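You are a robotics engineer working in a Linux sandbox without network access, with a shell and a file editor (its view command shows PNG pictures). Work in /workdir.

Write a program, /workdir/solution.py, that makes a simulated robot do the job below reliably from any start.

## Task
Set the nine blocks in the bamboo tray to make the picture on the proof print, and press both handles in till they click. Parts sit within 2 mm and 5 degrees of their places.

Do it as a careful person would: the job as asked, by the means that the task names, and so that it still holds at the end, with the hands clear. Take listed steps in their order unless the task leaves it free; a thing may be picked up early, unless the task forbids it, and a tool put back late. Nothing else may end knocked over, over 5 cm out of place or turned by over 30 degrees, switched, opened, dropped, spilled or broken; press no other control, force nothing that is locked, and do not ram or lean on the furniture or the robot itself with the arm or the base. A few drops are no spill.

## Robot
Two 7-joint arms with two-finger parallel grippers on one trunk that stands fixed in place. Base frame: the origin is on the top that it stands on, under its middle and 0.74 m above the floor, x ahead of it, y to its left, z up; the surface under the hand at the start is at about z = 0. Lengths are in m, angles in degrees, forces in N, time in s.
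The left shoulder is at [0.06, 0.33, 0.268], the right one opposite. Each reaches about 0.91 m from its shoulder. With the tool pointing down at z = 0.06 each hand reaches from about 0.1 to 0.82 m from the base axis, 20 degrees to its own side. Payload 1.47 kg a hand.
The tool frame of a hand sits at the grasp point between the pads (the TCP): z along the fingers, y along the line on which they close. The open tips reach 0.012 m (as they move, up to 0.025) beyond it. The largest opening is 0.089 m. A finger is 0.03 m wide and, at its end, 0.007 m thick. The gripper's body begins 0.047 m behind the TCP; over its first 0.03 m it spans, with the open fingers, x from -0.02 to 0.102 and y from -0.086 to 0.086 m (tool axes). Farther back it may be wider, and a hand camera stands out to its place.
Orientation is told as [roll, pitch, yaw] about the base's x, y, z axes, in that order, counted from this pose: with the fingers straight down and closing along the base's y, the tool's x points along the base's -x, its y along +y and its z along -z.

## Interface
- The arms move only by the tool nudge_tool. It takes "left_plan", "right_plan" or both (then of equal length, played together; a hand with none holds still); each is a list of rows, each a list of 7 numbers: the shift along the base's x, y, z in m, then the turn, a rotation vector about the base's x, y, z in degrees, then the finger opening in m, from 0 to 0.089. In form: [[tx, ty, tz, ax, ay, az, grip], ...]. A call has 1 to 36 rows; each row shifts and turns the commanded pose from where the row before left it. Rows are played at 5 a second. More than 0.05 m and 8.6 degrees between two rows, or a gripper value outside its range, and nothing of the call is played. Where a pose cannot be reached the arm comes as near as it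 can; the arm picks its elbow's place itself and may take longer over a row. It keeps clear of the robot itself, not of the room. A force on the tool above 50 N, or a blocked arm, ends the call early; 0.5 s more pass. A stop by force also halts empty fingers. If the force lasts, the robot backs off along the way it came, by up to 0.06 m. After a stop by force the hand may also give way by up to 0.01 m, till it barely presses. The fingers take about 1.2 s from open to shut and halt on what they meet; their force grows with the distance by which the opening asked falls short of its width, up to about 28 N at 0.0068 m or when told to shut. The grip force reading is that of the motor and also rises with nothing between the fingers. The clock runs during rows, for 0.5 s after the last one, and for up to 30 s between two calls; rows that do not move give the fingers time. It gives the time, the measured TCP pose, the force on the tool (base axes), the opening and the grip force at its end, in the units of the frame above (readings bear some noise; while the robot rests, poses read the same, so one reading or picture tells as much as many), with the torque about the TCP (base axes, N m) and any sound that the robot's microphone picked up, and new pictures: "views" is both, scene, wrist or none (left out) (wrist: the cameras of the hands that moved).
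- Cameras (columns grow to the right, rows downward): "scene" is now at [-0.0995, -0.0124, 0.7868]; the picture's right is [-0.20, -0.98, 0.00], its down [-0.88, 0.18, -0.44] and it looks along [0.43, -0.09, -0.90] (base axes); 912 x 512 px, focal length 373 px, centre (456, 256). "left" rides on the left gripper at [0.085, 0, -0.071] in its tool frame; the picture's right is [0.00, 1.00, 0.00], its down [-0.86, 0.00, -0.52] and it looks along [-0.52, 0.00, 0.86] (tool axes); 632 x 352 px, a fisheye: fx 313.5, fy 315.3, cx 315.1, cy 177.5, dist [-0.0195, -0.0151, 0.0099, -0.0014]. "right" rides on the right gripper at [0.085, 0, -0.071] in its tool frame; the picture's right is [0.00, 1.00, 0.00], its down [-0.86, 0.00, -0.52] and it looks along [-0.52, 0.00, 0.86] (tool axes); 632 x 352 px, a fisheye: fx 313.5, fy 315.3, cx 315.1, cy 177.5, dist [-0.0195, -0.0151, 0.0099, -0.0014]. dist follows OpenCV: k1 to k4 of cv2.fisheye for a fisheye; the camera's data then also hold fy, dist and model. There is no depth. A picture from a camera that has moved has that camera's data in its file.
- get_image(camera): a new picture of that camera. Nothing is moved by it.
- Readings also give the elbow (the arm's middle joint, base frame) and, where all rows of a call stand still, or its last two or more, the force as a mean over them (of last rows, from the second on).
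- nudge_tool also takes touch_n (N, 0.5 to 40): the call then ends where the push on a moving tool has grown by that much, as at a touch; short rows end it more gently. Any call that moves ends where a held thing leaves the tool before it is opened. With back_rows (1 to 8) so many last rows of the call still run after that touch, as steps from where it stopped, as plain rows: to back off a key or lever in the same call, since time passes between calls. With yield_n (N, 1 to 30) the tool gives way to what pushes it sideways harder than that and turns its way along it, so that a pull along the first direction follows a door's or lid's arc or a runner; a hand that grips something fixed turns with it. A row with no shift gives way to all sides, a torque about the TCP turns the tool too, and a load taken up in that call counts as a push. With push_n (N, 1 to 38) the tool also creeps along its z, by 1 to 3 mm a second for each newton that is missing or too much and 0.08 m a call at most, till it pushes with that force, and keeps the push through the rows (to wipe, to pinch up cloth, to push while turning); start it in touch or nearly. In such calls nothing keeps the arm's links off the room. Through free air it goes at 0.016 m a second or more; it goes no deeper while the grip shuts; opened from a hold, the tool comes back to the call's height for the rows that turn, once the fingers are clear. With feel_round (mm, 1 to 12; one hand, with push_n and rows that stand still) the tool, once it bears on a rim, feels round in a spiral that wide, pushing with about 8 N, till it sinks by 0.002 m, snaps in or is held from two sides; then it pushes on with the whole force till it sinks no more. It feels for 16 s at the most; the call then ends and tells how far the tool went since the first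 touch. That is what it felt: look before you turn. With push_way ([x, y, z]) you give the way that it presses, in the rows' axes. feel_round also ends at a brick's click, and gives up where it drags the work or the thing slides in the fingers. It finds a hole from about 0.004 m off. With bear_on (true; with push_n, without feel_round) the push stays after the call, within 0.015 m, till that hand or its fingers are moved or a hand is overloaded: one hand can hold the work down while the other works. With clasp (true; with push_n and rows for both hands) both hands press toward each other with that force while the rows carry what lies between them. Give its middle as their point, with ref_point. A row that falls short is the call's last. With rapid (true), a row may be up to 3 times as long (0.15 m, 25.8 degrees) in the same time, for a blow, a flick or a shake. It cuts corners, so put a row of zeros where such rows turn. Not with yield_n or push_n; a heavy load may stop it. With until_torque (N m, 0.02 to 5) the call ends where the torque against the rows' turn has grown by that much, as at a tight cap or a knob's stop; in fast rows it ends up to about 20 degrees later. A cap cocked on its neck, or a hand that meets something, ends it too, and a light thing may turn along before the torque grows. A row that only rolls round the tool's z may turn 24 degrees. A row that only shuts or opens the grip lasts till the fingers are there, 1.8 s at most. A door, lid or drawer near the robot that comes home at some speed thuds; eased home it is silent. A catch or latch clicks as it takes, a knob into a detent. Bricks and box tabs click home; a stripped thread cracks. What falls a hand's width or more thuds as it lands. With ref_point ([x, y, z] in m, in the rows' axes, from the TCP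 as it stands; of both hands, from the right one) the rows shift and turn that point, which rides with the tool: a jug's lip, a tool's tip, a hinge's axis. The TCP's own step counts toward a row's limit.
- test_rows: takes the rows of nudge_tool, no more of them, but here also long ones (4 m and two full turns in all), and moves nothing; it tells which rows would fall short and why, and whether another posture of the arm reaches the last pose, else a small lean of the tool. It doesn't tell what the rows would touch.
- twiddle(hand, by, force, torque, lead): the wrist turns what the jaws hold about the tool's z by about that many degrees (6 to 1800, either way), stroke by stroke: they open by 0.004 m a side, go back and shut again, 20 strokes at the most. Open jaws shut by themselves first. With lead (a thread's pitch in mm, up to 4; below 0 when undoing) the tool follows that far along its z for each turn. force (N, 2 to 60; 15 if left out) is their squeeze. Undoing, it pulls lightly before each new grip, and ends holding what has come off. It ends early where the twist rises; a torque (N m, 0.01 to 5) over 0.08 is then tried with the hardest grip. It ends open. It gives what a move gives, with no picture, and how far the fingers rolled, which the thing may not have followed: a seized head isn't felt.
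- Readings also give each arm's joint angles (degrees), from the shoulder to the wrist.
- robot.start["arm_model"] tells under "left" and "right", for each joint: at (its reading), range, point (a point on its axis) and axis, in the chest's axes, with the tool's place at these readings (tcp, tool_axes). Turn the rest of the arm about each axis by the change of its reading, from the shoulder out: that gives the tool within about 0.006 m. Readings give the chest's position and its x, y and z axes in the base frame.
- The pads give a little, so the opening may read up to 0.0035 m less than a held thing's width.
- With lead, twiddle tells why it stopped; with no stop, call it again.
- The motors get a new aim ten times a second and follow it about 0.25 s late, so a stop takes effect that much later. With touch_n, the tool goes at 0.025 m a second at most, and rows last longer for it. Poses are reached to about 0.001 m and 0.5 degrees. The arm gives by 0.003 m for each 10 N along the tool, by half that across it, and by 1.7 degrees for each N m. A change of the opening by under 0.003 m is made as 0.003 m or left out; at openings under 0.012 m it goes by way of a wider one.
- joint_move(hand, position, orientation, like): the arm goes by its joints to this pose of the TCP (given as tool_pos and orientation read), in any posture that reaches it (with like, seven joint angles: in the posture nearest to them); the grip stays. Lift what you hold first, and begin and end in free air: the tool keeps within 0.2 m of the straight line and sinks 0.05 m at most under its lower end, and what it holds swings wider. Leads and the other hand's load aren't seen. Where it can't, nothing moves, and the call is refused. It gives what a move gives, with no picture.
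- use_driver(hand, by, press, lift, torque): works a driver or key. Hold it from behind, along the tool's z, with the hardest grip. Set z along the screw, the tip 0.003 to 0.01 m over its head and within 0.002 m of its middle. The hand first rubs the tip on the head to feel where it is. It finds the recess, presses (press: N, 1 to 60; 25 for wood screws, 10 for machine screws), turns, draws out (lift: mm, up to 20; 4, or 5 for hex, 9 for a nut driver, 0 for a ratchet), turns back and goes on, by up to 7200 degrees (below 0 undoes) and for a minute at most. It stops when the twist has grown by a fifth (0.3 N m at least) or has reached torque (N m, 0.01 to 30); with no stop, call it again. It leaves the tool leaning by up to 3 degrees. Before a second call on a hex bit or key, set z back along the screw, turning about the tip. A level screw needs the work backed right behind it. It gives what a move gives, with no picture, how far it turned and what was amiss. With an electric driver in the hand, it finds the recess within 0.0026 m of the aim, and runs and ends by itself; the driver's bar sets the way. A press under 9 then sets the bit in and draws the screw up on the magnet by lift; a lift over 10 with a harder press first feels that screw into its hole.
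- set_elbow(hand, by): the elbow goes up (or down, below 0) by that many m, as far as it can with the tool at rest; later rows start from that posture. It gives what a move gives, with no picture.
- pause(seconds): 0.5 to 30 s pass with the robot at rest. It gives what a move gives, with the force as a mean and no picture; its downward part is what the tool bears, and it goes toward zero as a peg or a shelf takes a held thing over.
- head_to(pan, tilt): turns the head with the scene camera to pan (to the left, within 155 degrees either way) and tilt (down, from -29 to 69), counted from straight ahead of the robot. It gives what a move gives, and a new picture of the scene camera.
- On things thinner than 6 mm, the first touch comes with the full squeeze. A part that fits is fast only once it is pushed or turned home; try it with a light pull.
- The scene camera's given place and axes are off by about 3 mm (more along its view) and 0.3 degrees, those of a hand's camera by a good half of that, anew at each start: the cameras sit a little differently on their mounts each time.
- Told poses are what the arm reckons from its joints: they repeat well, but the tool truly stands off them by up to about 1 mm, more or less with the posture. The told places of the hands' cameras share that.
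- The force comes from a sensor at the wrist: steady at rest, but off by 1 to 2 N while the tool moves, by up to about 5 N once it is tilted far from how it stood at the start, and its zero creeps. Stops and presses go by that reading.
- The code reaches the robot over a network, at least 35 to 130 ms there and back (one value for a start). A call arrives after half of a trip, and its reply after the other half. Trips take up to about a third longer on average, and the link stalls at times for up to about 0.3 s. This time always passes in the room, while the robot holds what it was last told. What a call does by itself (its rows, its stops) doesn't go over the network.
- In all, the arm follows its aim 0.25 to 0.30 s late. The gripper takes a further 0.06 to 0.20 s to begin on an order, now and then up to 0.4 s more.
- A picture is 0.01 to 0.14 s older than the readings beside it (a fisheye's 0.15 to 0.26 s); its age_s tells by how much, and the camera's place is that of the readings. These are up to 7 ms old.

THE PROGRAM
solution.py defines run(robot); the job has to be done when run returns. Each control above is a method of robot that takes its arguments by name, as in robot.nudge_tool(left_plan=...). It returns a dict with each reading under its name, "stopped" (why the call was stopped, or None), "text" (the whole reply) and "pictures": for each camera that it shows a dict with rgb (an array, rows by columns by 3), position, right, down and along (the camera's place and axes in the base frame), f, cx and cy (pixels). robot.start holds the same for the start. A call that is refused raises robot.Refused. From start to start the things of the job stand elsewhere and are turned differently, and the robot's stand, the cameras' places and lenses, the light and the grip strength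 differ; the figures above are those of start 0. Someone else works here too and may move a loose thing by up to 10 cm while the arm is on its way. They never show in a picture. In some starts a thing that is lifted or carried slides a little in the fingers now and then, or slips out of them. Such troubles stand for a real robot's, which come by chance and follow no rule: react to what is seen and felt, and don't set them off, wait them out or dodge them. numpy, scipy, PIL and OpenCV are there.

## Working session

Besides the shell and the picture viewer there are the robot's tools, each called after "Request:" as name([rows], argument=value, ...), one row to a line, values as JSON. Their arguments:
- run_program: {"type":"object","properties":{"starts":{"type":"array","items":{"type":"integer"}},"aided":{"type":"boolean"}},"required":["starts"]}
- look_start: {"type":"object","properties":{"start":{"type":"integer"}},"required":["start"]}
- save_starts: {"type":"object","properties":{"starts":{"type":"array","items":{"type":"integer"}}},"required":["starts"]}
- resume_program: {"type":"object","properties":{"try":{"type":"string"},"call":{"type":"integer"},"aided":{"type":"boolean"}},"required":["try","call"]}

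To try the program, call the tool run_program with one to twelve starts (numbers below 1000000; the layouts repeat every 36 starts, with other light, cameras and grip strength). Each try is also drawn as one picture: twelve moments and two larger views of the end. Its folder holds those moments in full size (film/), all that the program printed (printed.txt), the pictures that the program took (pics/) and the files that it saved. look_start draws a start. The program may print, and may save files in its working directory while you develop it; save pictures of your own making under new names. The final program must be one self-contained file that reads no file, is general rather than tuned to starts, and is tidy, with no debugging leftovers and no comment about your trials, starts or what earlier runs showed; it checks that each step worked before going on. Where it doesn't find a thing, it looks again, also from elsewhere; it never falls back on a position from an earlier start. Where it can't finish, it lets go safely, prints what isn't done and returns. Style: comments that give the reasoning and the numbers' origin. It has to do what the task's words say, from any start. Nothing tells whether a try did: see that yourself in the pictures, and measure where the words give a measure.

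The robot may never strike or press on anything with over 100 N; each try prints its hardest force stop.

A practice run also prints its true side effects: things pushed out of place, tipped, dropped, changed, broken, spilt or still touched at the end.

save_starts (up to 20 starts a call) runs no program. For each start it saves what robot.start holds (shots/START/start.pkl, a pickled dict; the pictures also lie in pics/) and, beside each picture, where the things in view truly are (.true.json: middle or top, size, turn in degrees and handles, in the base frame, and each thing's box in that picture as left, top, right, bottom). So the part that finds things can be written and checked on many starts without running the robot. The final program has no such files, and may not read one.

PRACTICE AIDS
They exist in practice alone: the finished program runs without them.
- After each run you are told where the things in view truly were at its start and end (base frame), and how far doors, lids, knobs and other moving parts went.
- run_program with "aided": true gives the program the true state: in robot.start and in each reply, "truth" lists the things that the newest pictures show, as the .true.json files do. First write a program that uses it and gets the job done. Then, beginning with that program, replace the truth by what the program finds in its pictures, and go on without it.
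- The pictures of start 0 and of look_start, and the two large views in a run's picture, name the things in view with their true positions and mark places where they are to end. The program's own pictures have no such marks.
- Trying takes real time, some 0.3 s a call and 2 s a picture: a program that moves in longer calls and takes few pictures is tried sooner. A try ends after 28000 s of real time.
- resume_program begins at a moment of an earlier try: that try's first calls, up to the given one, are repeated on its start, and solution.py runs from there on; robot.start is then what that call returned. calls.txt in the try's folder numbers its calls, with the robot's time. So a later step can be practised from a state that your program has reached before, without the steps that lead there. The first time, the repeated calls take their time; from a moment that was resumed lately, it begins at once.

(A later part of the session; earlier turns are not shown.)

```bash
cd /workdir && cat src/p2_vision.py
```

```text
# ------------------------------------------------------------------------------------------
# Pictures
# ------------------------------------------------------------------------------------------
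CELL = .002                  # m a pixel in the top views that are searched
WOOD = np.array([.21, -.30])             # the table's log(red / green) and log(blue / green)
BRIGHTER = np.ones(3) / np.sqrt(3)


def chroma(rgb):
    """log(red / green) and log(blue / green): shade drops out. The 8 calms the noise of dark pixels."""
    return np.log((rgb[..., ::2] + 8) / (rgb[..., 1:2] + 8))


def ramp(value, low, high):
    return np.clip((value - low) / (high - low), 0, 1).astype(np.float32)


def vividness(rgb):
    """0 for the colours of board, walls, table and tray, which lie on one line of chroma from
    bluish grey to bamboo; 1 for paint that is well off that line."""
    return ramp(np.linalg.norm(off_line(chroma(rgb), (-.08, .12), (.28, -.52)), axis=-1), .09, .22)


def off_line(points, a, b):
    way = np.subtract(b, a)
    return points - a - np.clip((points - a) @ way / (way @ way), 0, 1)[..., None] * way


def brownness(rgb):
    """1 for the handles' red brown, which lies a little to the red side of that line."""
    red, blue = chroma(rgb).transpose(2, 0, 1)
    off = red + .7 * blue
    return ramp(off, .03, .11) * ramp(off, .40, .30) * ramp(red, .05, .12)


def blurred(image, sigma):
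    return cv2.GaussianBlur(image, (0, 0), sigma)


def white_balance(rgb):
    """Gains that give the table, the commonest colour near WOOD, its usual colour."""
    rgb = blurred(np.float32(rgb), 1)[::3, ::3]
    colours, wood = chroma(rgb[rgb[..., 1] > 50]), WOOD
    for radius in (.15, .1, .06, .04, .04):
        near = colours[np.linalg.norm(colours - wood, axis=1) < radius]
        wood = np.median(near, 0) if len(near) else wood
    return np.exp(np.insert(WOOD - wood, 1, 0))


class View:
    """A picture from a hand's fisheye camera, with the parts of the robot that block its sight."""

    def __init__(self, picture, gains=(1, 1, 1), offset=(0, 0, 0), blocked=Solids()):
        self.rgb = blurred(picture['rgb'] * np.float32(gains), .6)
        axes = np.transpose([picture[name] for name in ('right', 'down', 'along')])
        self.pose = pose(picture['position'], axes) @ pose(offset)
        self.blocked = blocked
        self.focal = np.float32([picture['f'], picture['fy']])
        self.centre = np.float32([picture['cx'], picture['cy']]) - .5     # OpenCV counts from a pixel's middle
        self.bend = np.float32([*picture['dist'][::-1], 1])

    @property
    def eye(self):
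        return self.pose[:3, 3]

    def changed(self, **attributes):
        view = copy.copy(self)
        vars(view).update(attributes)
        return view

    def handles_alone(self):
        """This view with red brown black and all else white; shadows don't show in it. The
        nearer it is, the more of the grain can be blurred away."""
        calm = blurred(self.rgb, np.clip(.21 / self.eye[2], .7, 1.4))
        return self.changed(rgb=np.dstack([255 * (1 - blurred(brownness(calm), .8))] * 3))

    def project(self, points):
        c = np.float32((points - self.eye) @ self.pose[:3, :3])
        radius = np.hypot(c[..., 0], c[..., 1]) + np.float32(1e-9)
        angle = np.arctan2(radius, c[..., 2])
        stretch = angle * np.polyval(self.bend, np.minimum(angle, 1.5) ** 2) / radius
        return self.centre + self.focal * stretch[..., None] * c[..., :2]

    def frames(self, points):
        """Which points lie in the picture, whose corners outside the image circle are black."""
        uv, size = self.project(points), np.array(self.rgb.shape[1::-1])
        return ((uv > 3) & (uv < size - 4)).all(-1) & (
            np.linalg.norm(uv - self.centre, axis=-1) < size[0] / 2 - 6)

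    def sees(self, points, others=Solids()):
        return self.frames(points) & ~(self.blocked + others).hide(self.eye, points)

    def sample(self, points, image=None):
        """The image's values at points (rows, columns, 3)."""
        return cv2.remap(self.rgb if image is None else image, self.project(points), None, cv2.INTER_LINEAR)

    def pixel(self, points):
        """The size of a pixel, in m, at the distance of the points."""
        return np.linalg.norm(points - self.eye, axis=-1) / self.focal[0]

    def blur(self, point):
        """The length of a pixel on a level face at that point."""
        return self.pixel(point) / max(unit(self.eye - point)[2], .1)

    def at_height(self, point, z):
        """The point at height z that is seen in line with the given one."""
        return self.eye + (point - self.eye) * (z - self.eye[2]) / (point[2] - self.eye[2])


class TopView:
    """A view redrawn on a level plane: rows run along y, columns along x."""

    def __init__(self, view, z, others):
        reach = np.clip(2.2 * view.eye[2], .35, .5)         # beyond that the view is too slanted
        steps = np.arange(-reach, reach, CELL)
        self.points = np.dstack([*np.meshgrid(view.eye[0] + steps, view.eye[1] + steps),
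                                 np.full((len(steps),) * 2, z)])
        coarse = self.points[2::4, 2::4]
        seen = view.sees(coarse.reshape(-1, 3), others).reshape(coarse.shape[:2])
        seen &= np.linalg.norm(coarse[..., :2] - view.eye[:2], axis=-1) < reach
        seen = cv2.resize(np.uint8(seen), (len(steps),) * 2, interpolation=cv2.INTER_NEAREST)
        x, y, w, h = cv2.boundingRect(seen) if seen.any() else (0, 0, 8, 8)
        self.points, self.seen = self.points[y:y + h, x:x + w], seen[y:y + h, x:x + w]
        self.rgb = view.sample(self.points, blurred(view.rgb, .4 * CELL * view.focal[0] / view.eye[2]))

    def relative_light(self):
        """Brightness as a share of what is usual within some 6 cm."""
        light = self.rgb.mean(-1)
        light = np.where(self.seen, light, np.median(light[self.seen > 0]) if self.seen.any() else 1)
        return light / (cv2.medianBlur(np.uint8(np.clip(light, 1, 255)), 61))

    def edge_field(self):
        """Edges as vectors of twice their angle, so that their sign doesn't matter. Their
        length levels off for steps over a tenth, which wood grain doesn't reach."""
        gy, gx = np.gradient(np.log(self.rgb + 8), axis=(0, 1))
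        field = np.dstack([(gx ** 2 - gy ** 2).sum(-1), (2 * gx * gy).sum(-1)])
        return blurred(field / ((gx ** 2 + gy ** 2).sum(-1, keepdims=True) + .06 ** 2), 1.2)

    def peaks(self, feature, stencil, yaws, count, spacing):
        """The level poses at which a stencil matches a feature image best, with their scores.
        stencil(yaw) gives a square image."""
        feature = np.float32(np.atleast_3d(feature) * cv2.erode(self.seen, np.ones((3, 3)))[..., None])
        rim = [len(stencil(0)) // 2] * 4
        feature = cv2.copyMakeBorder(feature, *rim, cv2.BORDER_CONSTANT)
        scores = np.array([cv2.matchTemplate(feature, np.float32(stencil(yaw)), cv2.TM_CCORR) for yaw in yaws])
        best, which = scores.max(0), scores.argmax(0)
        found = []
        for _ in range(count):
            _, score, _, (column, row) = cv2.minMaxLoc(best)
            found.append((score, flat(*self.points[row, column], yaws[which[row, column]])))
            cv2.circle(best, (column, row), int(spacing / CELL), 0, -1)
        return found


def stencil_points(reach, yaw):
    """The cells of a square stencil, in the frame of a thing that is turned by yaw."""
    steps = np.arange(-int(reach / CELL), int(reach / CELL) + 1) * CELL
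    return apply(turn(Z, -yaw), np.dstack([*np.meshgrid(steps, steps), np.zeros((len(steps),) * 2)]))


def contrast_stencil(inside, around):
    return inside / inside.sum() - around / around.sum()


# ------------------------------------------------------------------------------------------
# Things, and how their edges are fitted to pictures
# ------------------------------------------------------------------------------------------
def marks(points, facing, across, step=(0, 0, 0), beyond=(0, 0, 0)):
    """Points on edges, as (n, 5, 3): the point; the normal of its face; the way across the edge
    within that face; the colour step that way (zero if not known); and the normal of the face
    beyond, where the edge is a box's."""
    return np.stack(np.broadcast_arrays(points, facing, across, step, beyond), 1).astype(float)


def along_edge(middle, way, half, spacing):
    """Points along an edge, short of its ends, where other edges would disturb them."""
    half -= min(.003, half / 3)
    return middle + np.linspace(-half, half, int(2 * half / spacing) + 2)[:, None] * way


def box_marks(middle, half, spacing, step=(0, 0, 0)):
    found = []
    for facing, across in itertools.product(np.vstack([np.eye(3), -np.eye(3)]), repeat=2):
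        way = np.cross(facing, across)
        if way.any():
            points = along_edge(middle + (facing + across) * half, way, np.abs(way) @ half, spacing)
            found.append(marks(points, facing, across, step, across))
    return np.vstack(found)


def hole_marks(x):
    outward = np.array([apply(turn(Z, angle), X) for angle in range(0, 360, 30)])
    return np.vstack([marks(middle + HOLE_R * outward, Z, outward, BRIGHTER)
                      for middle in lattice((-x, x), (-HOLE_Y, HOLE_Y), [0])])


class Thing:
    """boxes and marks are in the thing's own frame; pose is None until it is found."""
    rounding = 0.
    sure = .6                # the quality of a check from which on it counts as seen

    def __init__(self, name, boxes, edge_marks):
        self.name, self.boxes, self.marks = name, boxes, edge_marks
        self.pose = self.seen_in = self.in_hand = None
        self.seat = None             # its pose in the tray's frame, once it sits there
        self.missing = True          # not yet found, or not where it was last seen
        self.blur = np.inf           # that of the view which the pose is from
        self.outline = dots(np.vstack([
            apply(at, lattice(*(np.linspace(-h, h, min(int(h / .005), 10) + 2) for h in half))) for at, half in boxes]))

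    def solids(self, grown=0., T=None):
        return Solids(moved_boxes(self.pose if T is None else T,
                                  [(at, half + grown) for at, half in self.boxes]))

    def settled(self, T, view, supports, most):
        """One picture gives distance less well than direction: so slide the thing along the
        line of sight, by that much at most, to the lowest place that its supports allow."""
        poses = np.array([pose(view.at_height(T[:3, 3], z), T[:3, :3])
                          for z in T[2, 3] + np.arange(-most, most, .0005)])
        lowest = np.argmax(supports.headroom(apply(poses, self.outline[:, :3])) > -.0003)
        return poses[lowest] if lowest else T

    def showing(self, T, eye):
        """The marks that face the eye. Where a box shows the face beyond as a mere sliver,
        its two edges can't be told apart, and only the outer one is kept."""
        to_eye = unit(apply(inv(T), eye) - self.marks[:, 0])
        facing, beyond = (self.marks[:, 1] * to_eye).sum(1), (self.marks[:, 4] * to_eye).sum(1)
        outline = beyond < 0
        return np.where(outline, facing > 0, np.where(beyond > 0, np.minimum(facing, beyond) > .25, facing > .15))

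    def sightlines(self, T, view, chosen):
        """The marks' points and the directions across them as the view sees them."""
        points, facing, across = apply(T, chosen[:, 0]), *(chosen[:, k] @ T[:3, :3].T for k in (1, 2))
        way = np.cross(facing, across)
        side = unit(np.cross(points - view.eye, way))
        side *= np.sign((side * across).sum(1, keepdims=True))
        return points + self.rounding * side, side, way

    def visible(self, T, view, others):
        chosen = self.marks[self.showing(T, view.eye)]
        points, side, _ = self.sightlines(T, view, chosen)
        beside = 2 * side * view.pixel(points)[:, None]
        return chosen[view.sees(points + beside, others) & view.sees(points - beside, others)], len(chosen)

    def edge_offsets(self, T, view, chosen, reach):
        """How many pixels off each mark the picture's edge lies, and how strong it is (its
        step per pixel as a share of the brightness). Near edges are favoured."""
        points, side, way = self.sightlines(T, view, chosen)
        pixel = view.pixel(points)[:, None, None]
        steps = np.arange(-reach - 2, reach + 3)
        across = points[:, None] + pixel * steps[:, None] * side[:, None]
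        colours = sum(view.sample(across + k * pixel * way[:, None]) for k in (-1.5, 0, 1.5))
        change = (colours[:, 2:] - colours[:, :-2]) / 2 / (colours.mean((1, 2), keepdims=True) + 60)
        step = chosen[:, None, 3]
        strength = np.where(step.any(-1), (change * step).sum(-1), np.linalg.norm(change, axis=-1))
        before, here, after = strength[:, :-2], strength[:, 1:-1], strength[:, 2:]
        crest = (here >= before) & (here > after) & (here > 0)
        best = np.argmax(crest * np.sqrt(np.abs(here)) * np.exp(-(steps[2:-2] / reach) ** 2), 1)
        before, here, after, crest = (a[np.arange(len(best)), best] for a in (before, here, after, crest))
        offset = best - reach + (after - before) / (2 * np.maximum(2 * here - before - after, 1e-9))
        return np.where(crest, offset, 0), crest * here, points, side / pixel[:, 0]

    def fit(self, T, views, others, spread, reach=.005, axes=np.eye(3)):
        """Move T until the marks lie on the pictures' edges. spread is how far T may be off,
        along (m) and about (degrees) the axes. Returns the pose, the share of the visible marks
        that found their edge, and the share of the marks that are visible."""
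        start = T
        prior = np.kron(np.eye(2), axes).T / np.r_[spread[:3], np.radians(spread[3:])][:, None]
        for k, share in enumerate((1, 1, .7, .5, .35, .25, 0, 0, 0)):
            if k % 3 == 0:
                chosen = [self.visible(T, view, others) for view in views]
                count = sum(len(found) for found, _ in chosen)
                if count < 12:
                    return start, 0., 0.
            rows, offsets, weights, scales = [], [], [], []
            for view, (found, _) in zip(views, chosen):
                if len(found):
                    pixels = int(np.clip(share * reach / np.median(view.pixel(apply(T, found[:, 0]))), 2, 16))
                    offset, strength, points, side = self.edge_offsets(T, view, found, pixels)
                    rows.append(np.c_[side, np.cross(points - T[:3, 3], side)])
                    offsets.append(offset)
                    weights.append(ramp(strength, .02, .08))
                    scales.append(np.full(len(found), .3 * pixels))
            J, offset, weight, scale = (np.concatenate(a) for a in (rows, offsets, weights, scales))
            x = np.zeros(6)
            for _ in range(3):
                w = weight / (1 + ((offset - J @ x) / scale) ** 2) ** 2 / (1 + scale ** 2)
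< truncated lines 289-383 >
...ross, np.cross(across, Z), 1.5 * TILE, .008), Z, across, BRIGHTER)
                 for across in (X, Y, -X, -Y) for at in (-TILE / 2 - .001, TILE / 2 - .001, 1.5 * TILE)]
        # The box takes in the stand, which reaches 0.17 m behind the card's face.
        super().__init__('print', [(pose((0, CARD_ABOVE, -.085)), np.array([CARD, CARD, .085]))], np.vstack(lines))

    def guesses(self, view, top):
        """It stands ahead of the robot and faces it: try those places for paint within a margin."""
        paint = blurred(vividness(view.rgb), 2) - .5
        inner = lattice(*[np.linspace(-1.35, 1.35, 6) * TILE] * 2, [0])
        margin = np.vstack([along_edge(1.62 * TILE * across, np.cross(across, Z), 1.5 * TILE, .04)
                            for across in (X, Y, -X, -Y)])
        places = lattice(np.arange(.3, .85, .01), np.arange(-.6, .6, .01), [PRINT_HEIGHT])
        found = []
        for yaw in range(-130, -49, 8):
            R = turn(Z, yaw) @ turn(X, PRINT_SLOPE)
            score = sum(sign * view.sample(places[:, None] + apply(R, points), paint).mean(1)
                        for sign, points in ((1, inner), (-1, margin)))
            found.append((score.max(), shifted(R, places[score.argmax()])))
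        return [T for _, T in sorted(found, key=lambda entry: -entry[0])[:3]]

    def check(self, T, view, others, supports, reach):
        T, support, shown = self.fit(T, [view], others, (.02, .02, .002, .5, .5, 8), 2 * reach)
        return T, support * ramp(shown, .15, .3), shown


def face_points(count, half):
    """A grid on a square, in rows from its top; the outer 5 % are left out, as the print's
    lines cover them."""
    steps = ((np.arange(count) + .5) / count * 2 - 1) * .95 * half
    return np.dstack([*np.meshgrid(steps, -steps), np.zeros((count, count))])


def shifts(most, count):
    return np.array([pose(shift) for shift in lattice(*[np.linspace(-most, most, count)] * 2, [0])])


def signature(faces):
    """Unit vectors that say what faces (..., n, n, 3) look like. Half is their layout of hue,
    which glare leaves alone; half is their pattern, less smooth waves of white light."""
    n = faces.shape[-2]
    waves = unit(np.cos(np.pi * np.outer(range(n // 4), np.arange(n) + .5) / n))
    waves = np.float32(np.kron(waves, waves))
    colours = np.swapaxes(faces.reshape(*faces.shape[:-3], n * n, 3), -1, -2)
    hue = colours - colours.mean(-2, keepdims=True)
    pattern = colours - colours.mean(-1, keepdims=True)
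    pattern = pattern - (pattern.mean(-2, keepdims=True) @ waves.T) @ waves
    return np.concatenate([unit(part.reshape(*faces.shape[:-3], -1)) for part in (hue, pattern)], -1) * .5 ** .5


class Block(Thing):
    """One block, known by its tile of the print."""
    COARSE, FINE = 10, 24
    width, depth = 2 * BLOCK[0], POCKET_DEPTH
    release = .052           # 3 mm a side, and the 7 mm of a finger, fit the 14 mm between blocks

    def __init__(self, row, column, tile):
        tile = np.float32(tile)
        gy, gx = np.gradient(blurred(tile, 1.), axis=(0, 1))
        angle = np.arctan2(2 * (gx * gy).sum(-1), (gx ** 2 - gy ** 2).sum(-1)) / 2
        step = gx * np.cos(angle)[..., None] + gy * np.sin(angle)[..., None]
        strength = np.linalg.norm(step, axis=-1)
        x, y = np.meshgrid(*[np.arange(len(tile))] * 2)
        behind, ahead = (cv2.remap(strength, *np.float32([x + s * np.cos(angle), y + s * np.sin(angle)]),
                                   cv2.INTER_LINEAR) for s in (-1, 1))
        crest = (strength > np.maximum(behind, ahead)) & (strength > .06 * tile.mean())
        crest[:3] = crest[-3:] = crest[:, :3] = crest[:, -3:] = False
        drawing = marks(face_points(len(tile), FACE)[crest] + BLOCK[2] * Z, Z,
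                        np.dstack([np.cos(angle), -np.sin(angle), 0 * angle])[crest], unit(step[crest]))
        super().__init__(f'block in row {row + 1}, column {column + 1}', [(pose(), BLOCK)],
                         np.vstack([box_marks(0 * Z, BLOCK - .0004, .003), drawing[::len(drawing) // 60 + 1]]))
        self.seats = [pose(((column - 1) * PITCH, (1 - row) * PITCH, BLOCK[2] - POCKET_DEPTH))]
        # A block that is turned left by quarter turns shows its tile turned that way.
        self.looks = {n: signature(np.array([np.rot90(cv2.resize(
            blurred(tile, .35 * len(tile) / n), (n, n), interpolation=cv2.INTER_LINEAR), k) for k in range(4)]))
            for n in (self.COARSE, self.FINE)}

    @staticmethod
    def faces(view, poses, n):
        """What the view shows where the faces of blocks at these poses would be."""
        points = apply(poses, face_points(n, FACE).reshape(-1, 3) + BLOCK[2] * Z)
        image = blurred(view.rgb, .3 * 2 * BLOCK[0] / n / view.pixel(poses[0, :3, 3]))
        return signature(view.sample(points, image).reshape(-1, n, n, 3))

    def likeness(self, view, poses):
        """For each pose: how like this block the view is there, turned by 0 to 3 quarters."""
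        return self.faces(view, poses, self.FINE) @ self.looks[self.FINE].T

    def shows_at(self, T, view, others):
        """Is it there, to 1.5 mm, and the right way round?"""
        likeness = self.likeness(view, T @ shifts(.0015, 3)).max(0)
        return likeness.argmax() == 0 and likeness[0] > .75

    def check(self, T, view, others, supports, reach):
        """A tile like the sun looks much the same turned and shifted. So every quarter turn that
        comes near the best is fitted, each from its own best shift."""
        trials = T @ shifts(.0045, 7)
        rough, found = self.likeness(view, trials), []
        for quarter in np.flatnonzero(rough.max(0) >= max(rough.max() - .12, min(rough.max(), .7))):
            T = trials[rough[:, quarter].argmax()] @ turn(Z, 90 * quarter)
            T, support, shown = self.fit(T, [view], others, (.01, .01, .006, 10, 10, 10), reach)
            likeness = self.likeness(view, T[None])[0]
            found.append((T, min(support + .3, ramp(likeness[0], .45, 1)) * (likeness.argmax() == 0), shown))
        T, quality, shown = max(found, key=lambda entry: entry[1])
        return self.settled(T, view, supports, 14 * view.pixel(T[:3, 3])), quality * ramp(shown, .4, .7), shown

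    def fit_held(self, T, views, others, tool, reach=.003):
        """It may have slid farther than edges are looked for, so its face is matched first."""
        in_hand = inv(tool) @ T
        trials = np.array([tool @ varied(in_hand, np.r_[x, 0, z, 0, swing, 0]) for x, z, swing in lattice(
            np.linspace(-.0075, .0075, 11), np.linspace(-.003, .009, 7), (-.2, -.1, 0, .1, .2))])
        starts = (T, trials[self.likeness(views[0], trials)[:, 0].argmax()])
        return max((super(Block, self).fit_held(start, views, others, tool, reach) for start in starts),
                   key=lambda fit: fit[1])


class Back(Thing):
    """Any block that has fallen on its face: a plain square. Its frame has +z on that back."""
    width, release, seats = Block.width, Block.release, []

    def __init__(self):
        super().__init__('block that lies face down', [(pose(), BLOCK)], box_marks(0 * Z, BLOCK - .0004, .003))

    @staticmethod
    def plainness(T, view, half):
        """1 if that square is painted or white, unlike an empty pocket, and has no step of
        colour in it, as every tile has; glare is smooth."""
        face = view.sample(apply(T, face_points(14, half) + BLOCK[2] * Z),
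                           blurred(view.rgb, .001 / view.pixel(T[:3, 3])))
        step = max(np.abs(np.diff(face, 2, axis)).max() for axis in (0, 1))
        painted = np.maximum(vividness(face), ramp(chroma(face)[..., 1], -.2, -.1)).mean()
        return ramp(step / (face.max(-1).mean() + 20), .2, .1) * ramp(painted, .5, .9)

    def guesses(self, view, patches):
        return [T @ turn(Z, yaw) for T in patches if self.plainness(T, view, .012) > .5 for yaw in range(0, 90, 15)]

    def check(self, T, view, others, supports, reach):
        for share in (1.5, 1):
            T, support, shown = self.fit(T, [view], others, (.01, .01, .006, 10, 10, 15), share * reach)
        quality = support * self.plainness(T, view, .02) * ramp(shown, .4, .7) * (tilt(T[:3, 2]) < 40)
        return self.settled(T, view, supports, 14 * view.pixel(T[:3, 3])), quality, shown


def painted_patches(view, top, block, supports):
    """Level poses of blocks, at the patches that are painted or white."""
    paint = np.maximum(vividness(top.rgb), ramp(top.relative_light(), 1.2, 1.4))
    radius = np.linalg.norm(stencil_points(.044, 0), axis=-1)
    stencil = contrast_stencil(radius < .023, .5 * (radius > .034) * (radius < .044))
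    return [block.settled(at @ pose(-BLOCK[2] * Z), view, supports, .03)
            for score, at in top.peaks(paint, lambda yaw: stencil, [0], 14, .035) if score > .15]


def block_guesses(view, patches, blocks):
    """Poses at which each of the blocks may be: the patches are matched with its tile at all
    turns, level and tipped."""
    tips = [pose()] + [turn(axis, 16) for axis in (X, Y, -X, -Y)]
    trials = np.array([pose(BLOCK[2] * Z) @ shift @ tip @ turn(Z, yaw) @ pose(-BLOCK[2] * Z) for tip in tips
                       for shift in shifts(.009, 7) for yaw in range(0, 90, 10)])
    guesses = {block: [] for block in blocks}
    for at in patches:
        faces = Block.faces(view, at @ trials, Block.COARSE)
        for block in blocks:
            likeness = (faces @ block.looks[Block.COARSE].T).reshape(len(tips), -1)
            for tip, best in enumerate(likeness.argmax(1)):
                T = at @ trials[tip * len(trials) // len(tips) + best // 4] @ turn(Z, 90 * (best % 4))
                guesses[block].append((likeness[tip, best], T))
    return {block: [T for likeness, T in sorted(found, key=lambda entry: -entry[0])[:5] if likeness > .65]
            for block, found in guesses.items()}


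class Handle(Thing):
    """A dark brown bar on two posts; its light pegs hardly stand out from wood."""
    rounding, sure = .0015, .45
    width, depth, release = 2 * BAR[0], PEG_LENGTH, .028

    def __init__(self, number):
        parts = [(BAR_AT, BAR)] + [(np.array([0, y, POST_Z]), POST) for y in (-HOLE_Y, HOLE_Y)]
        pegs = [(pose((0, y, HANDLE_FOOT + PEG_LENGTH / 2)), np.array([PEG_R, PEG_R, PEG_LENGTH / 2]))
                for y in (-HOLE_Y, HOLE_Y)]
        super().__init__(f'handle {number}', [(pose(middle), half) for middle, half in parts] + pegs,
                         np.vstack([box_marks(middle, half - self.rounding, .003, BRIGHTER) for middle, half in parts]))
        self.seats = [flat(x, 0, POST[2] - POST_Z, yaw) for x in (-HOLE_X, HOLE_X) for yaw in (0, 180)]

    def showing(self, T, eye):
        """Only its outline shows: edges with the face beyond turned away, and no part behind."""
        eye = apply(inv(T), eye)
        ray = unit(self.marks[:, 0] - eye)
        side = self.marks[:, 1] * np.abs((self.marks[:, 2] * ray).sum(1, keepdims=True))
        side = unit(side + self.marks[:, 2] * np.abs((self.marks[:, 1] * ray).sum(1, keepdims=True)))
        past = self.marks[:, 0] + (self.rounding + .0015) * side
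        return (((self.marks[:, 1] * ray).sum(1) < 0) & ((self.marks[:, 4] * ray).sum(1) > 0)
                & ~Solids(self.boxes[:3]).hide(eye, eye + 2 * (past - eye)))

    def guesses(self, view, top):
        """Brown bars, each taken as a handle's at all the ways in which it can lie or stand."""
        def stencil(yaw):
            x, y, _ = np.abs(stencil_points(.070, yaw)).transpose(2, 0, 1)
            return contrast_stencil((x < .007) & (y < .052),
                                    ((np.abs(x - .021) < .005) & (y < .028)) | ((x < .01) & (np.abs(y - .065) < .004)))
        found = []
        for score, at in top.peaks(brownness(blurred(top.rgb, .7)), stencil, range(0, 180, 6), 4, .025):
            for roll in (90, -90, 0, 180) * (score > .25):
                T = pose(R=at[:3, :3]) @ turn(Y, roll) @ pose(-BAR_AT)
                height = BOARD[2] - apply(T, self.outline[:, :3])[:, 2].min()
                found.append(shifted(T, view.at_height(at[:3, 3], height)))
        return found

    def overlap(self, T, view, others):
        """How well the brown in the picture fills this outline and stays within it (0 to 1)."""
        ray = unit(T[:3, 3] - view.eye)
        across = unit(np.cross(ray, T[:3, 1]))
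        points = T[:3, 3] + lattice(np.arange(-.04, .04, .002), np.arange(-.07, .07, .002)) @ [
            across, np.cross(across, ray)]
        points = points[view.sees(points, others)]
        inside, near = (Solids(self.solids(grown, T).boxes[:3]).hide(view.eye, 2 * points - view.eye)
                        for grown in (-.001, .003))
        around = Solids(self.solids(.02, T).boxes[:3]).hide(view.eye, 2 * points - view.eye) & ~near
        if not inside.any():
            return 0.
        brown = ramp(view.handles_alone.sample(points[None])[0, :, 0], 200, 130)
        return brown[inside].sum() / (inside.sum() + brown[around].sum())

    def rested(self, T, view, supports):
        """Its outline tells little of how it is tipped. But it either stands straight, or lies
        as low as what is under it allows."""
        along = unit(T[:3, 1] * [1, 1, 0])
        bar = pose(apply(T, BAR_AT), np.c_[np.cross(along, Z), along, Z])
        roll = 90 * round(np.degrees(np.arctan2(T[:3, 2] @ bar[:3, 0], T[2, 2])) / 90)
        tips = lattice(range(-14, 15, 2), range(-30, 31, 3) if abs(roll) == 90 else [0])
        poses = bar @ stacked(0, Rotation.from_euler('XY', tips + (0, roll), degrees=True).as_matrix()) @ pose(-BAR_AT)
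        weight_at = apply(poses, [.6 * BAR_AT])[:, 0, 2] - supports.headroom(apply(poses, self.outline[:, :3]))
        return self.settled(poses[weight_at.argmin()], view, supports, .03)

    def support_at(self, T, views, others):
        return self.fit(T, views, others, (.0003, .0003, .0003, .3, .3, .3), .0015)[1]

    def shows_at(self, T, view, others):
        return self.support_at(T, [view], others) > self.sure

    def fit_held(self, T, views, others, tool, reach=.008):
        T, _ = super().fit_held(T, [view.handles_alone for view in views], others, tool, reach)
        return super().fit_held(T, views, others, tool, .0015)

    def check(self, T, view, others, supports, reach):
        T = self.settled(T, view, supports, .03)
        for share, tipped in ((2, 10), (1, 1)):
            T, _, _ = self.fit(T, [view.handles_alone], others, (.01, .01, .001, tipped, tipped, 15), share * reach)
            T = self.rested(T, view, supports)
        T, support, shown = self.fit(T, [view], others, (.003, .003, .0005, .5, .5, 5), .0015)
        # Seen from an end, one that stands looks just like one on its back, which is far rarer.
        likely = .8 if tilt(T[:3, 2]) > 150 else 1
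        return T, likely * support * self.overlap(T, view, others) * ramp(shown, .4, .7), shown
```

```bash
cd /workdir && sed -n 285,386p src/p2_vision.py
```

```text
            J, offset, weight, scale = (np.concatenate(a) for a in (rows, offsets, weights, scales))
            x = np.zeros(6)
            for _ in range(3):
                w = weight / (1 + ((offset - J @ x) / scale) ** 2) ** 2 / (1 + scale ** 2)
                x = np.linalg.solve((J.T * w) @ J + prior.T @ prior,
                                    (J.T * w) @ offset + prior.T @ prior @ difference(T, start))
            T = varied(T, x)
        found = ramp(weight, 0, .5) * np.exp(-((offset - J @ x) / 1.2) ** 2)
        return T, found.mean(), count / sum(facing for _, facing in chosen)

    def fit_held(self, T, views, others, tool, reach=.005):
        """Between the pads it can slide, and swing about the line on which they close."""
        return self.fit(T, views, others, (.005, .002, .002, .3, 5, .5), reach, tool[:3, :3])[:2]


def mount_error(view, tool):
    """How far a camera sits off its told place, in its own axes. The open fingers show it:
    they are at a known place, and their outline is black on anything else."""
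    edges = [((-.0141, .0444, -.006), Z, .016, -Y, -X), ((0, .0444, .0111), X, .012, -Y, Z),
             ((.0146, .0522, .003), Z, .007, X, Y), ((.0146, .0530, -.017), Z, .009, X, Y)]
    one = np.vstack([marks(along_edge(np.array(middle), way, half, .001), facing, across, BRIGHTER)
                     for middle, way, half, facing, across in edges])
    mirror = np.array([[1, -1, 1]] * 3 + [[1, 1, 1]] * 2)
    fingers = Thing('fingers', finger_boxes(.089), np.vstack([one, one * mirror]))
    outline = view.changed(rgb=np.minimum(view.rgb.max(-1, keepdims=True), 110).repeat(3, -1))
    T, support, _ = fingers.fit(tool, [outline], Solids(), (.003, .003, .003, .01, .01, .01), .006)
    return (tool - T)[:3, 3] @ view.pose[:3, :3] * (support > .6)


class Plate(Thing):
    """The tray or the board: it lies about level, and is known by its outline and holes."""

    def __init__(self, name, boxes, edge_marks, height, lookalikes, blue):
        super().__init__(name, boxes, edge_marks)
        self.height, self.lookalikes, self.blue = height, lookalikes, blue
        self.cargo = []              # the boxes of what sits in it, in its own frame

    def showing(self, T, eye):
        return super().showing(T, eye) & ~Solids(self.cargo).hide(apply(inv(T), eye), self.marks[:, 0])

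    def stencil(self, yaw):
        points, facing, across = (self.marks[:, k] @ turn(Z, yaw)[:3, :3].T for k in range(3))
        rim = int(.16 / CELL)
        cells = np.round(points[:, :2] / CELL).astype(int) + rim
        upper = ((facing[:, 2] > .5) | (across[:, 2] > .5)) & ((cells >= 0) & (cells <= 2 * rim)).all(1)
        normal = (facing + across)[upper]
        stencil = np.zeros((2 * rim + 1, 2 * rim + 1, 2))
        stencil[cells[upper, 1], cells[upper, 0]] = np.c_[normal[:, 0] ** 2 - normal[:, 1] ** 2,
                                                          2 * normal[:, 0] * normal[:, 1]]
        return stencil

    def guesses(self, view, top):
        """The best matches of its edges, and for the very best the poses that look much alike."""
        found = [pose(view.at_height(T[:3, 3], self.height), T[:3, :3])
                 for _, T in top.peaks(top.edge_field(), self.stencil, range(0, 360, 4), 3, .03)]
        return found + [found[0] @ change for change in self.lookalikes]

    def check(self, T, view, others, supports, reach):
        """Height and tilt are left a little free: they take up the camera's errors, too. A poor
        fit is tried again from round about, as a pocket's upper edge can pass for its lower one."""
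        fits = []
        for shift in (0 * X, X, Y, -X, -Y):
            rough = self.fit(T @ pose(.004 * shift), [view], others, (.02, .02, .0005, .3, .3, 5), reach)[0]
            fits.append(self.fit(rough, [view], others, (.01, .01, .002, 1.2, 1.2, 3), .003))
            if fits[-1][1] > .75 or fits[0][1] < .25:
                break
        T, support, shown = max(fits, key=lambda fit: fit[1])
        at, half = self.boxes[-1]
        points = apply(T @ at, lattice(*[np.linspace(-.9, .9, 15)] * 2, [1]) * half)
        points = points[view.sees(points, others + Solids(moved_boxes(T, self.cargo)))]
        if len(points) < 10 or shown < .1 or abs(T[2, 3] - self.height) > .008:
            return T, 0., shown
        coloured = np.mean(np.abs(chroma(view.sample(points[None]))[..., 1] - self.blue) < .2)
        return T, support * ramp(coloured, .2, .4), shown


def make_tray():
    walls = [marks(along_edge(middle - POCKET * inward + (up - 1) * POCKET_DEPTH / 2 * Z,
                              np.cross(inward, Z), POCKET, .007), inward, up * Z, BRIGHTER)
             for middle in lattice(*[(-PITCH, 0, PITCH)] * 2, [0])
             for inward in (X, Y, -X, -Y) for up in (-1, 1)]
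    middle = -TRAY[2] * Z
    return Plate('tray', [(pose(middle), TRAY)],
                 np.vstack([*walls, hole_marks(HOLE_X), box_marks(middle, TRAY, .007)]), TRAY_TOP,
                 [pose(PITCH * way) for way in (X, Y, -X, -Y)], -.40)


def make_board():
    parts = [(-HOLDER[2] * Z, HOLDER), (np.array([-HOLDER_AT, 0, BOARD[2] - HOLDER_TOP]), BOARD)]
    return Plate('board', [(pose(middle), half) for middle, half in parts],
                 np.vstack([hole_marks(HOLDER_HOLE_X), *(box_marks(*part, .007) for part in parts)]), HOLDER_TOP,
                 [turn(Z, angle) for angle in (90, 180, 270)], .06)


class Print(Thing):
    """The proof print: nine tiles, with white lines between them and a white margin."""

    def __init__(self):
        lines = [marks(along_edge(at * across, np.cross(across, Z), 1.5 * TILE, .008), Z, across, BRIGHTER)
                 for across in (X, Y, -X, -Y) for at in (-TILE / 2 - .001, TILE / 2 - .001, 1.5 * TILE)]
        # The box takes in the stand, which reaches 0.17 m behind the card's face.
        super().__init__('print', [(pose((0, CARD_ABOVE, -.085)), np.array([CARD, CARD, .085]))], np.vstack(lines))
```

```bash
cd /workdir && cat src/p3_motion.py
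```

```text
# ------------------------------------------------------------------------------------------
# Moving the arms
# ------------------------------------------------------------------------------------------
OPEN = .089
CEILING_OF_PARTS = .068      # a handle that is seated in the tray, the tallest part, ends at 0.064
CRUISE = .085                # the lowest point of hand and load at the ends of a long move
ARM_GAP, FINGER_GAP = .010, .0015      # kept round the ball outlines, and at the tips in a grasp
JOINT_WEIGHTS = np.array([1, 1, .7, .7, .4, .4, .3])     # about how far each joint moves things


def ways(a, b, loaded):
    """The cost of going from each of the postures a to each of b. To bend the wrist the other
    way tips the hand by some 45 degrees, from where a load that slips falls badly."""
    a, b = np.atleast_2d(a, b)
    return cdist(a * JOINT_WEIGHTS, b * JOINT_WEIGHTS) + (350 if loaded else 40) * (a[:, 5:6] * b[:, 5] < 0)


class Trouble(Exception):
    """A step didn't work out; the caller looks again and tries anew."""


class Slip(Exception):
    """The load has left the fingers, so whatever was being done with it is over."""


class Arm(Kinematics):
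    def __init__(self, side, start):
        super().__init__(side, start)
        self.side, self.outward = side, np.sign(self.shoulder[1])
        self.opening, self.load = OPEN, None         # the opening asked, and the part held
        self.read(start)
        self.aim = self.tool
        self.waypoints = self.spread_postures()

    def read(self, reply):
        angles = Rotation.from_euler('xyz', reply[self.side + '_orientation'], degrees=True)
        self.tool = pose(reply[self.side + '_tool_pos'], angles.as_matrix() @ DOWN)
        self.q = np.array(reply[self.side + '_joint angles'])
        self.width = reply[self.side + '_grip_width']
        self.force = np.array(reply[self.side + '_ft_force'])
        if self.load:
            self.load.pose = self.tool @ self.load.in_hand

    def unload(self):
        part, self.load = self.load, None
        part.in_hand, part.blur = None, np.inf
        return part

    def spread_postures(self, count=500):
        """Postures with the hand pointing about down over the work area, to route through."""
        rng, found = np.random.default_rng(0), []
        while len(found) < count:
            place = rng.uniform((.1, -.2, .12), (.5, .55, rng.choice((.16, .42)))) * (1, self.outward, 1)
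            q = self.solve(varied(flat(*place, rng.uniform(0, 360)) @ pose(R=DOWN),
                                  np.r_[0, 0, 0, rng.normal(0, .15, 3)]), 12)
            q = q[self.slack(q) > 10]
            found += list(rng.permutation(q)[:2])
        return np.array(found)

    def hand_balls(self, width=None):
        """Gripper and load in the tool's frame; with a width, the bare gripper at that opening."""
        balls = [BODY_BALLS, finger_balls(self.width if width is None else width)]
        if self.load and width is None:
            balls.append(moved_balls(self.load.in_hand, self.load.outline))
        return np.vstack(balls)

    def solids(self, q=None, width=None):
        """The whole arm as an obstacle."""
        links, tool = self.arm_balls(self.q if q is None else q)
        tool = self.tool if q is None else tool[0]
        hand = self.hand_balls(width)
        return Solids(moved_boxes(tool, finger_boxes(self.width if width is None else width)),
                      np.vstack([links[0], moved_balls(tool, hand[hand[:, 3] > 0])]))

    def own_gap(self, links, hand):
        """Distance of the wrist and the hand from this arm's own column and upper arm."""
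        outer = np.concatenate([links[:, -len(LINK_BALLS[-1]):], hand[:, hand[0, :, 3] > 0]], 1)
        upper = links[:, :len(LINK_BALLS[0]) + len(LINK_BALLS[1])]
        between = np.linalg.norm(outer[:, :, None, :3] - upper[:, None, :, :3], axis=-1)
        return np.minimum((between - outer[:, :, None, 3] - upper[:, None, :, 3]).min((1, 2)),
                          Solids(balls=self.column_balls()).gap(np.concatenate([outer, hand], 1)))

    def links_gap(self, links, hand, solids):
        """How far the links keep from the solids, from the arm itself and over all the parts."""
        return np.min([solids.gap(links), self.own_gap(links, hand),
                       (links[..., 2] - links[..., 3]).min(1) - CEILING_OF_PARTS], 0)

    def postures(self, T, solids, hand):
        """The postures that reach T with the links clear, and how awkward each one is."""
        q = self.solve(T, 4)
        q = q[self.slack(q) > 5]
        if not len(q):
            return q, np.zeros(0)
        gap = self.links_gap(self.arm_balls(q)[0], np.broadcast_to(moved_balls(T, hand), (len(q), *hand.shape)), solids)
        # The controller shifts the elbow a little during rows: so room to spare counts, and
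        # so does distance from the joint limits, a stretched elbow and a straight wrist.
        room = np.min([self.slack(q), q[:, 3] - 20, np.abs(q[:, 5]) - 10], 0)
        cost = 3 * np.maximum(25 - room, 0) + 2000 * np.maximum(.05 - gap, 0)
        return q[gap > ARM_GAP], cost[gap > ARM_GAP]

    def approach(self, poses, solids, hand):
        """Like postures, for the first pose, if the arm can go on from it to the others."""
        q, cost = self.postures(poses[-1], solids, hand)
        for T in poses[-2::-1]:
            if not len(q):
                break
            before, own = self.postures(T, solids, hand)
            jump = cdist(before, q, 'chebyshev')
            onward = np.where(jump < 25, cost, np.inf).min(1, initial=np.inf)
            q, cost = before[onward < np.inf], np.maximum(own, onward)[onward < np.inf]
        return q, cost

    def effort(self, q, cost):
        """The cost of the best of some postures, with the way there."""
        return np.min(cost + ways(self.q, q, self.load), initial=np.inf)

    def route(self, goals, cost, solids):
        """Postures from here to the best goal, joined by clear straight lines in joint space.
        Lines are checked only once they lie on the shortest route."""
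        hand = self.hand_balls()

        def spare(q):
            links, tool = self.arm_balls(q)
            balls = moved_balls(tool, hand)
            lowest = (balls[..., 2] - balls[..., 3]).min(1)
            gap = np.minimum(self.links_gap(links, balls, solids), solids.gap(balls))
            return np.minimum(gap - ARM_GAP, lowest - CEILING_OF_PARTS), lowest

        best = np.argsort(cost + ways(self.q, goals, self.load)[0])
        best = best[np.unique(np.round(goals[best] / 25), axis=0, return_index=True)[1]]
        nodes = np.vstack([self.q, goals[best], self.waypoints])
        room, lowest = spare(nodes)
        ends = np.arange(1, 1 + len(best))
        # Each stop costs a little, and with a load a high one costs more: what slips falls less far.
        toll = 10 + (600 * np.maximum(lowest - .12, 0) if self.load else 0 * lowest)
        length = ways(nodes, nodes, self.load) + toll[:, None]
        length[:, 1 + len(best):][:, room[1 + len(best):] < 0] = np.inf
        clear = set()
        for _ in range(150):
            far, before = dijkstra(length, indices=0, return_predecessors=True)
            path = [ends[np.argmin(far[ends] + cost[best])]]
            if far[path[0]] == np.inf:
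                break
            while path[0]:
                path.insert(0, before[path[0]])
            for a, b in zip(path, path[1:]):
                if (a, b) not in clear:
                    steps = int(np.abs((nodes[b] - nodes[a]) * JOINT_WEIGHTS).sum() / 2.5) + 2
                    room_on_line, height = spare(np.linspace(nodes[a], nodes[b], steps))
                    too_high = self.load and height.max() > max(lowest[a], lowest[b]) + .06
                    # An end that is already tight may be left, or reached, by a line no tighter.
                    if too_high or room_on_line.min() < min(0, room[a], room[b]) - .001:
                        length[a, b] = np.inf
                        break
                    clear.add((a, b))
            else:
                return nodes[path]
        raise Trouble(f'no clear way for the {self.side} arm')


class Mover:
    """The robot's calls, with the readings kept."""

    def __init__(self, robot):
        self.robot = robot
        self.arms = self.left, self.right = Arm('left', robot.start), Arm('right', robot.start)
        self.clicks, self.time = 0, 0.

    def other(self, arm):
        return self.right if arm is self.left else self.left

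    def call(self, control, **arguments):
        try:
            reply = getattr(self.robot, control)(**arguments)
        except self.robot.Refused as refusal:
            raise Trouble(f'{control} was refused: {refusal}')
        for arm in self.arms:
            arm.read(reply)
            # Rows count from the commanded pose; after a stop that is no longer where they led.
            off, turned = apart(arm.aim, arm.tool)
            if reply['stopped'] or off > .003 or turned > 2:
                arm.aim = arm.tool
        self.time = reply['time']
        self.clicks += len(re.findall('heard:.*(snap|click)', reply['text']))
        for arm in self.arms:
            if arm.load and (arm.width < arm.load.width - .005 or 'held thing left' in str(reply['stopped'])):
                part = arm.unload()
                part.missing = True
                raise Slip(f'the {part.name} slipped out of the fingers')
        return reply

    def swing(self, arm, route):
        """Follow a route. joint_move picks its own way, so it is given short pieces, and none
        that tips a load by the 30 degrees that it refuses. A refused piece is played as rows."""
        for a, b in zip(route, route[1:]):
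            pointing = arm.links(np.linspace(a, b, 21))[-1][:, :3, 2]
            tipping = 20 * np.degrees(np.linalg.norm(np.diff(pointing, axis=0), axis=1).max()) if arm.load else 0
            stops = np.linspace(a, b, int(max(np.abs((b - a) * JOINT_WEIGHTS).max() / 35, tipping / 26)) + 2)
            for since, q in zip(stops, stops[1:]):
                path = arm.links(np.linspace(since, q, 31)[1:])[-1]
                angles = Rotation.from_matrix(path[-1, :3, :3] @ DOWN).as_euler('xyz', degrees=True)
                try:
                    reply = self.call('joint_move', hand=arm.side, position=path[-1, :3, 3].tolist(),
                                      orientation=angles.tolist(), like=q.tolist())
                except Trouble:
                    reply = self.play(arm, path)
                if reply['stopped'] or apart(arm.tool, path[-1])[0] > .005:
                    raise Trouble(f'the {arm.side} arm stopped on its way: {reply["stopped"]}')
                arm.aim = path[-1]
                if np.abs(arm.q - q).max() > 30:
                    raise Trouble(f'the {arm.side} arm came out in another posture')

    def play(self, arm, poses, **options):
        """One row to each of the poses. Rows are played to 0.1 mm, so they are rounded here,
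        and each makes up for the rounding of the one before."""
        rows = []
        for T in poses:
            d = difference(arm.aim, T)
            shift, spin = np.round(d[:3], 4), np.round(np.degrees(d[3:]), 1)
            arm.aim = varied(arm.aim, np.r_[shift, np.radians(spin)])
            rows.append([*shift.tolist(), *spin.tolist(), arm.opening])
        return self.call('nudge_tool', **{arm.side + '_plan': rows}, **options)

    def line(self, arm, T, step=.02, opening=None, **options):
        """Move the tool straight to T, in rows of about that step."""
        arm.opening = arm.opening if opening is None else opening
        way, turned = apart(arm.aim, T)
        shares = np.linspace(0, 1, min(int(max(way / step, turned / 6)), 35) + 2)[1:]
        return self.play(arm, [varied(arm.aim, s * difference(arm.aim, T)) for s in shares], **options)

    def grip(self, arm, opening):
        return self.line(arm, arm.aim, opening=opening)

    def steer(self, arm, T, step=.02, **options):
        """Like line, but make up for how far the tool stands off its aim, some 0.5 mm. That
        stays the same for as long as the joints keep turning the same way."""
        return self.line(arm, varied(T, difference(arm.tool, arm.aim)), step, **options)
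```

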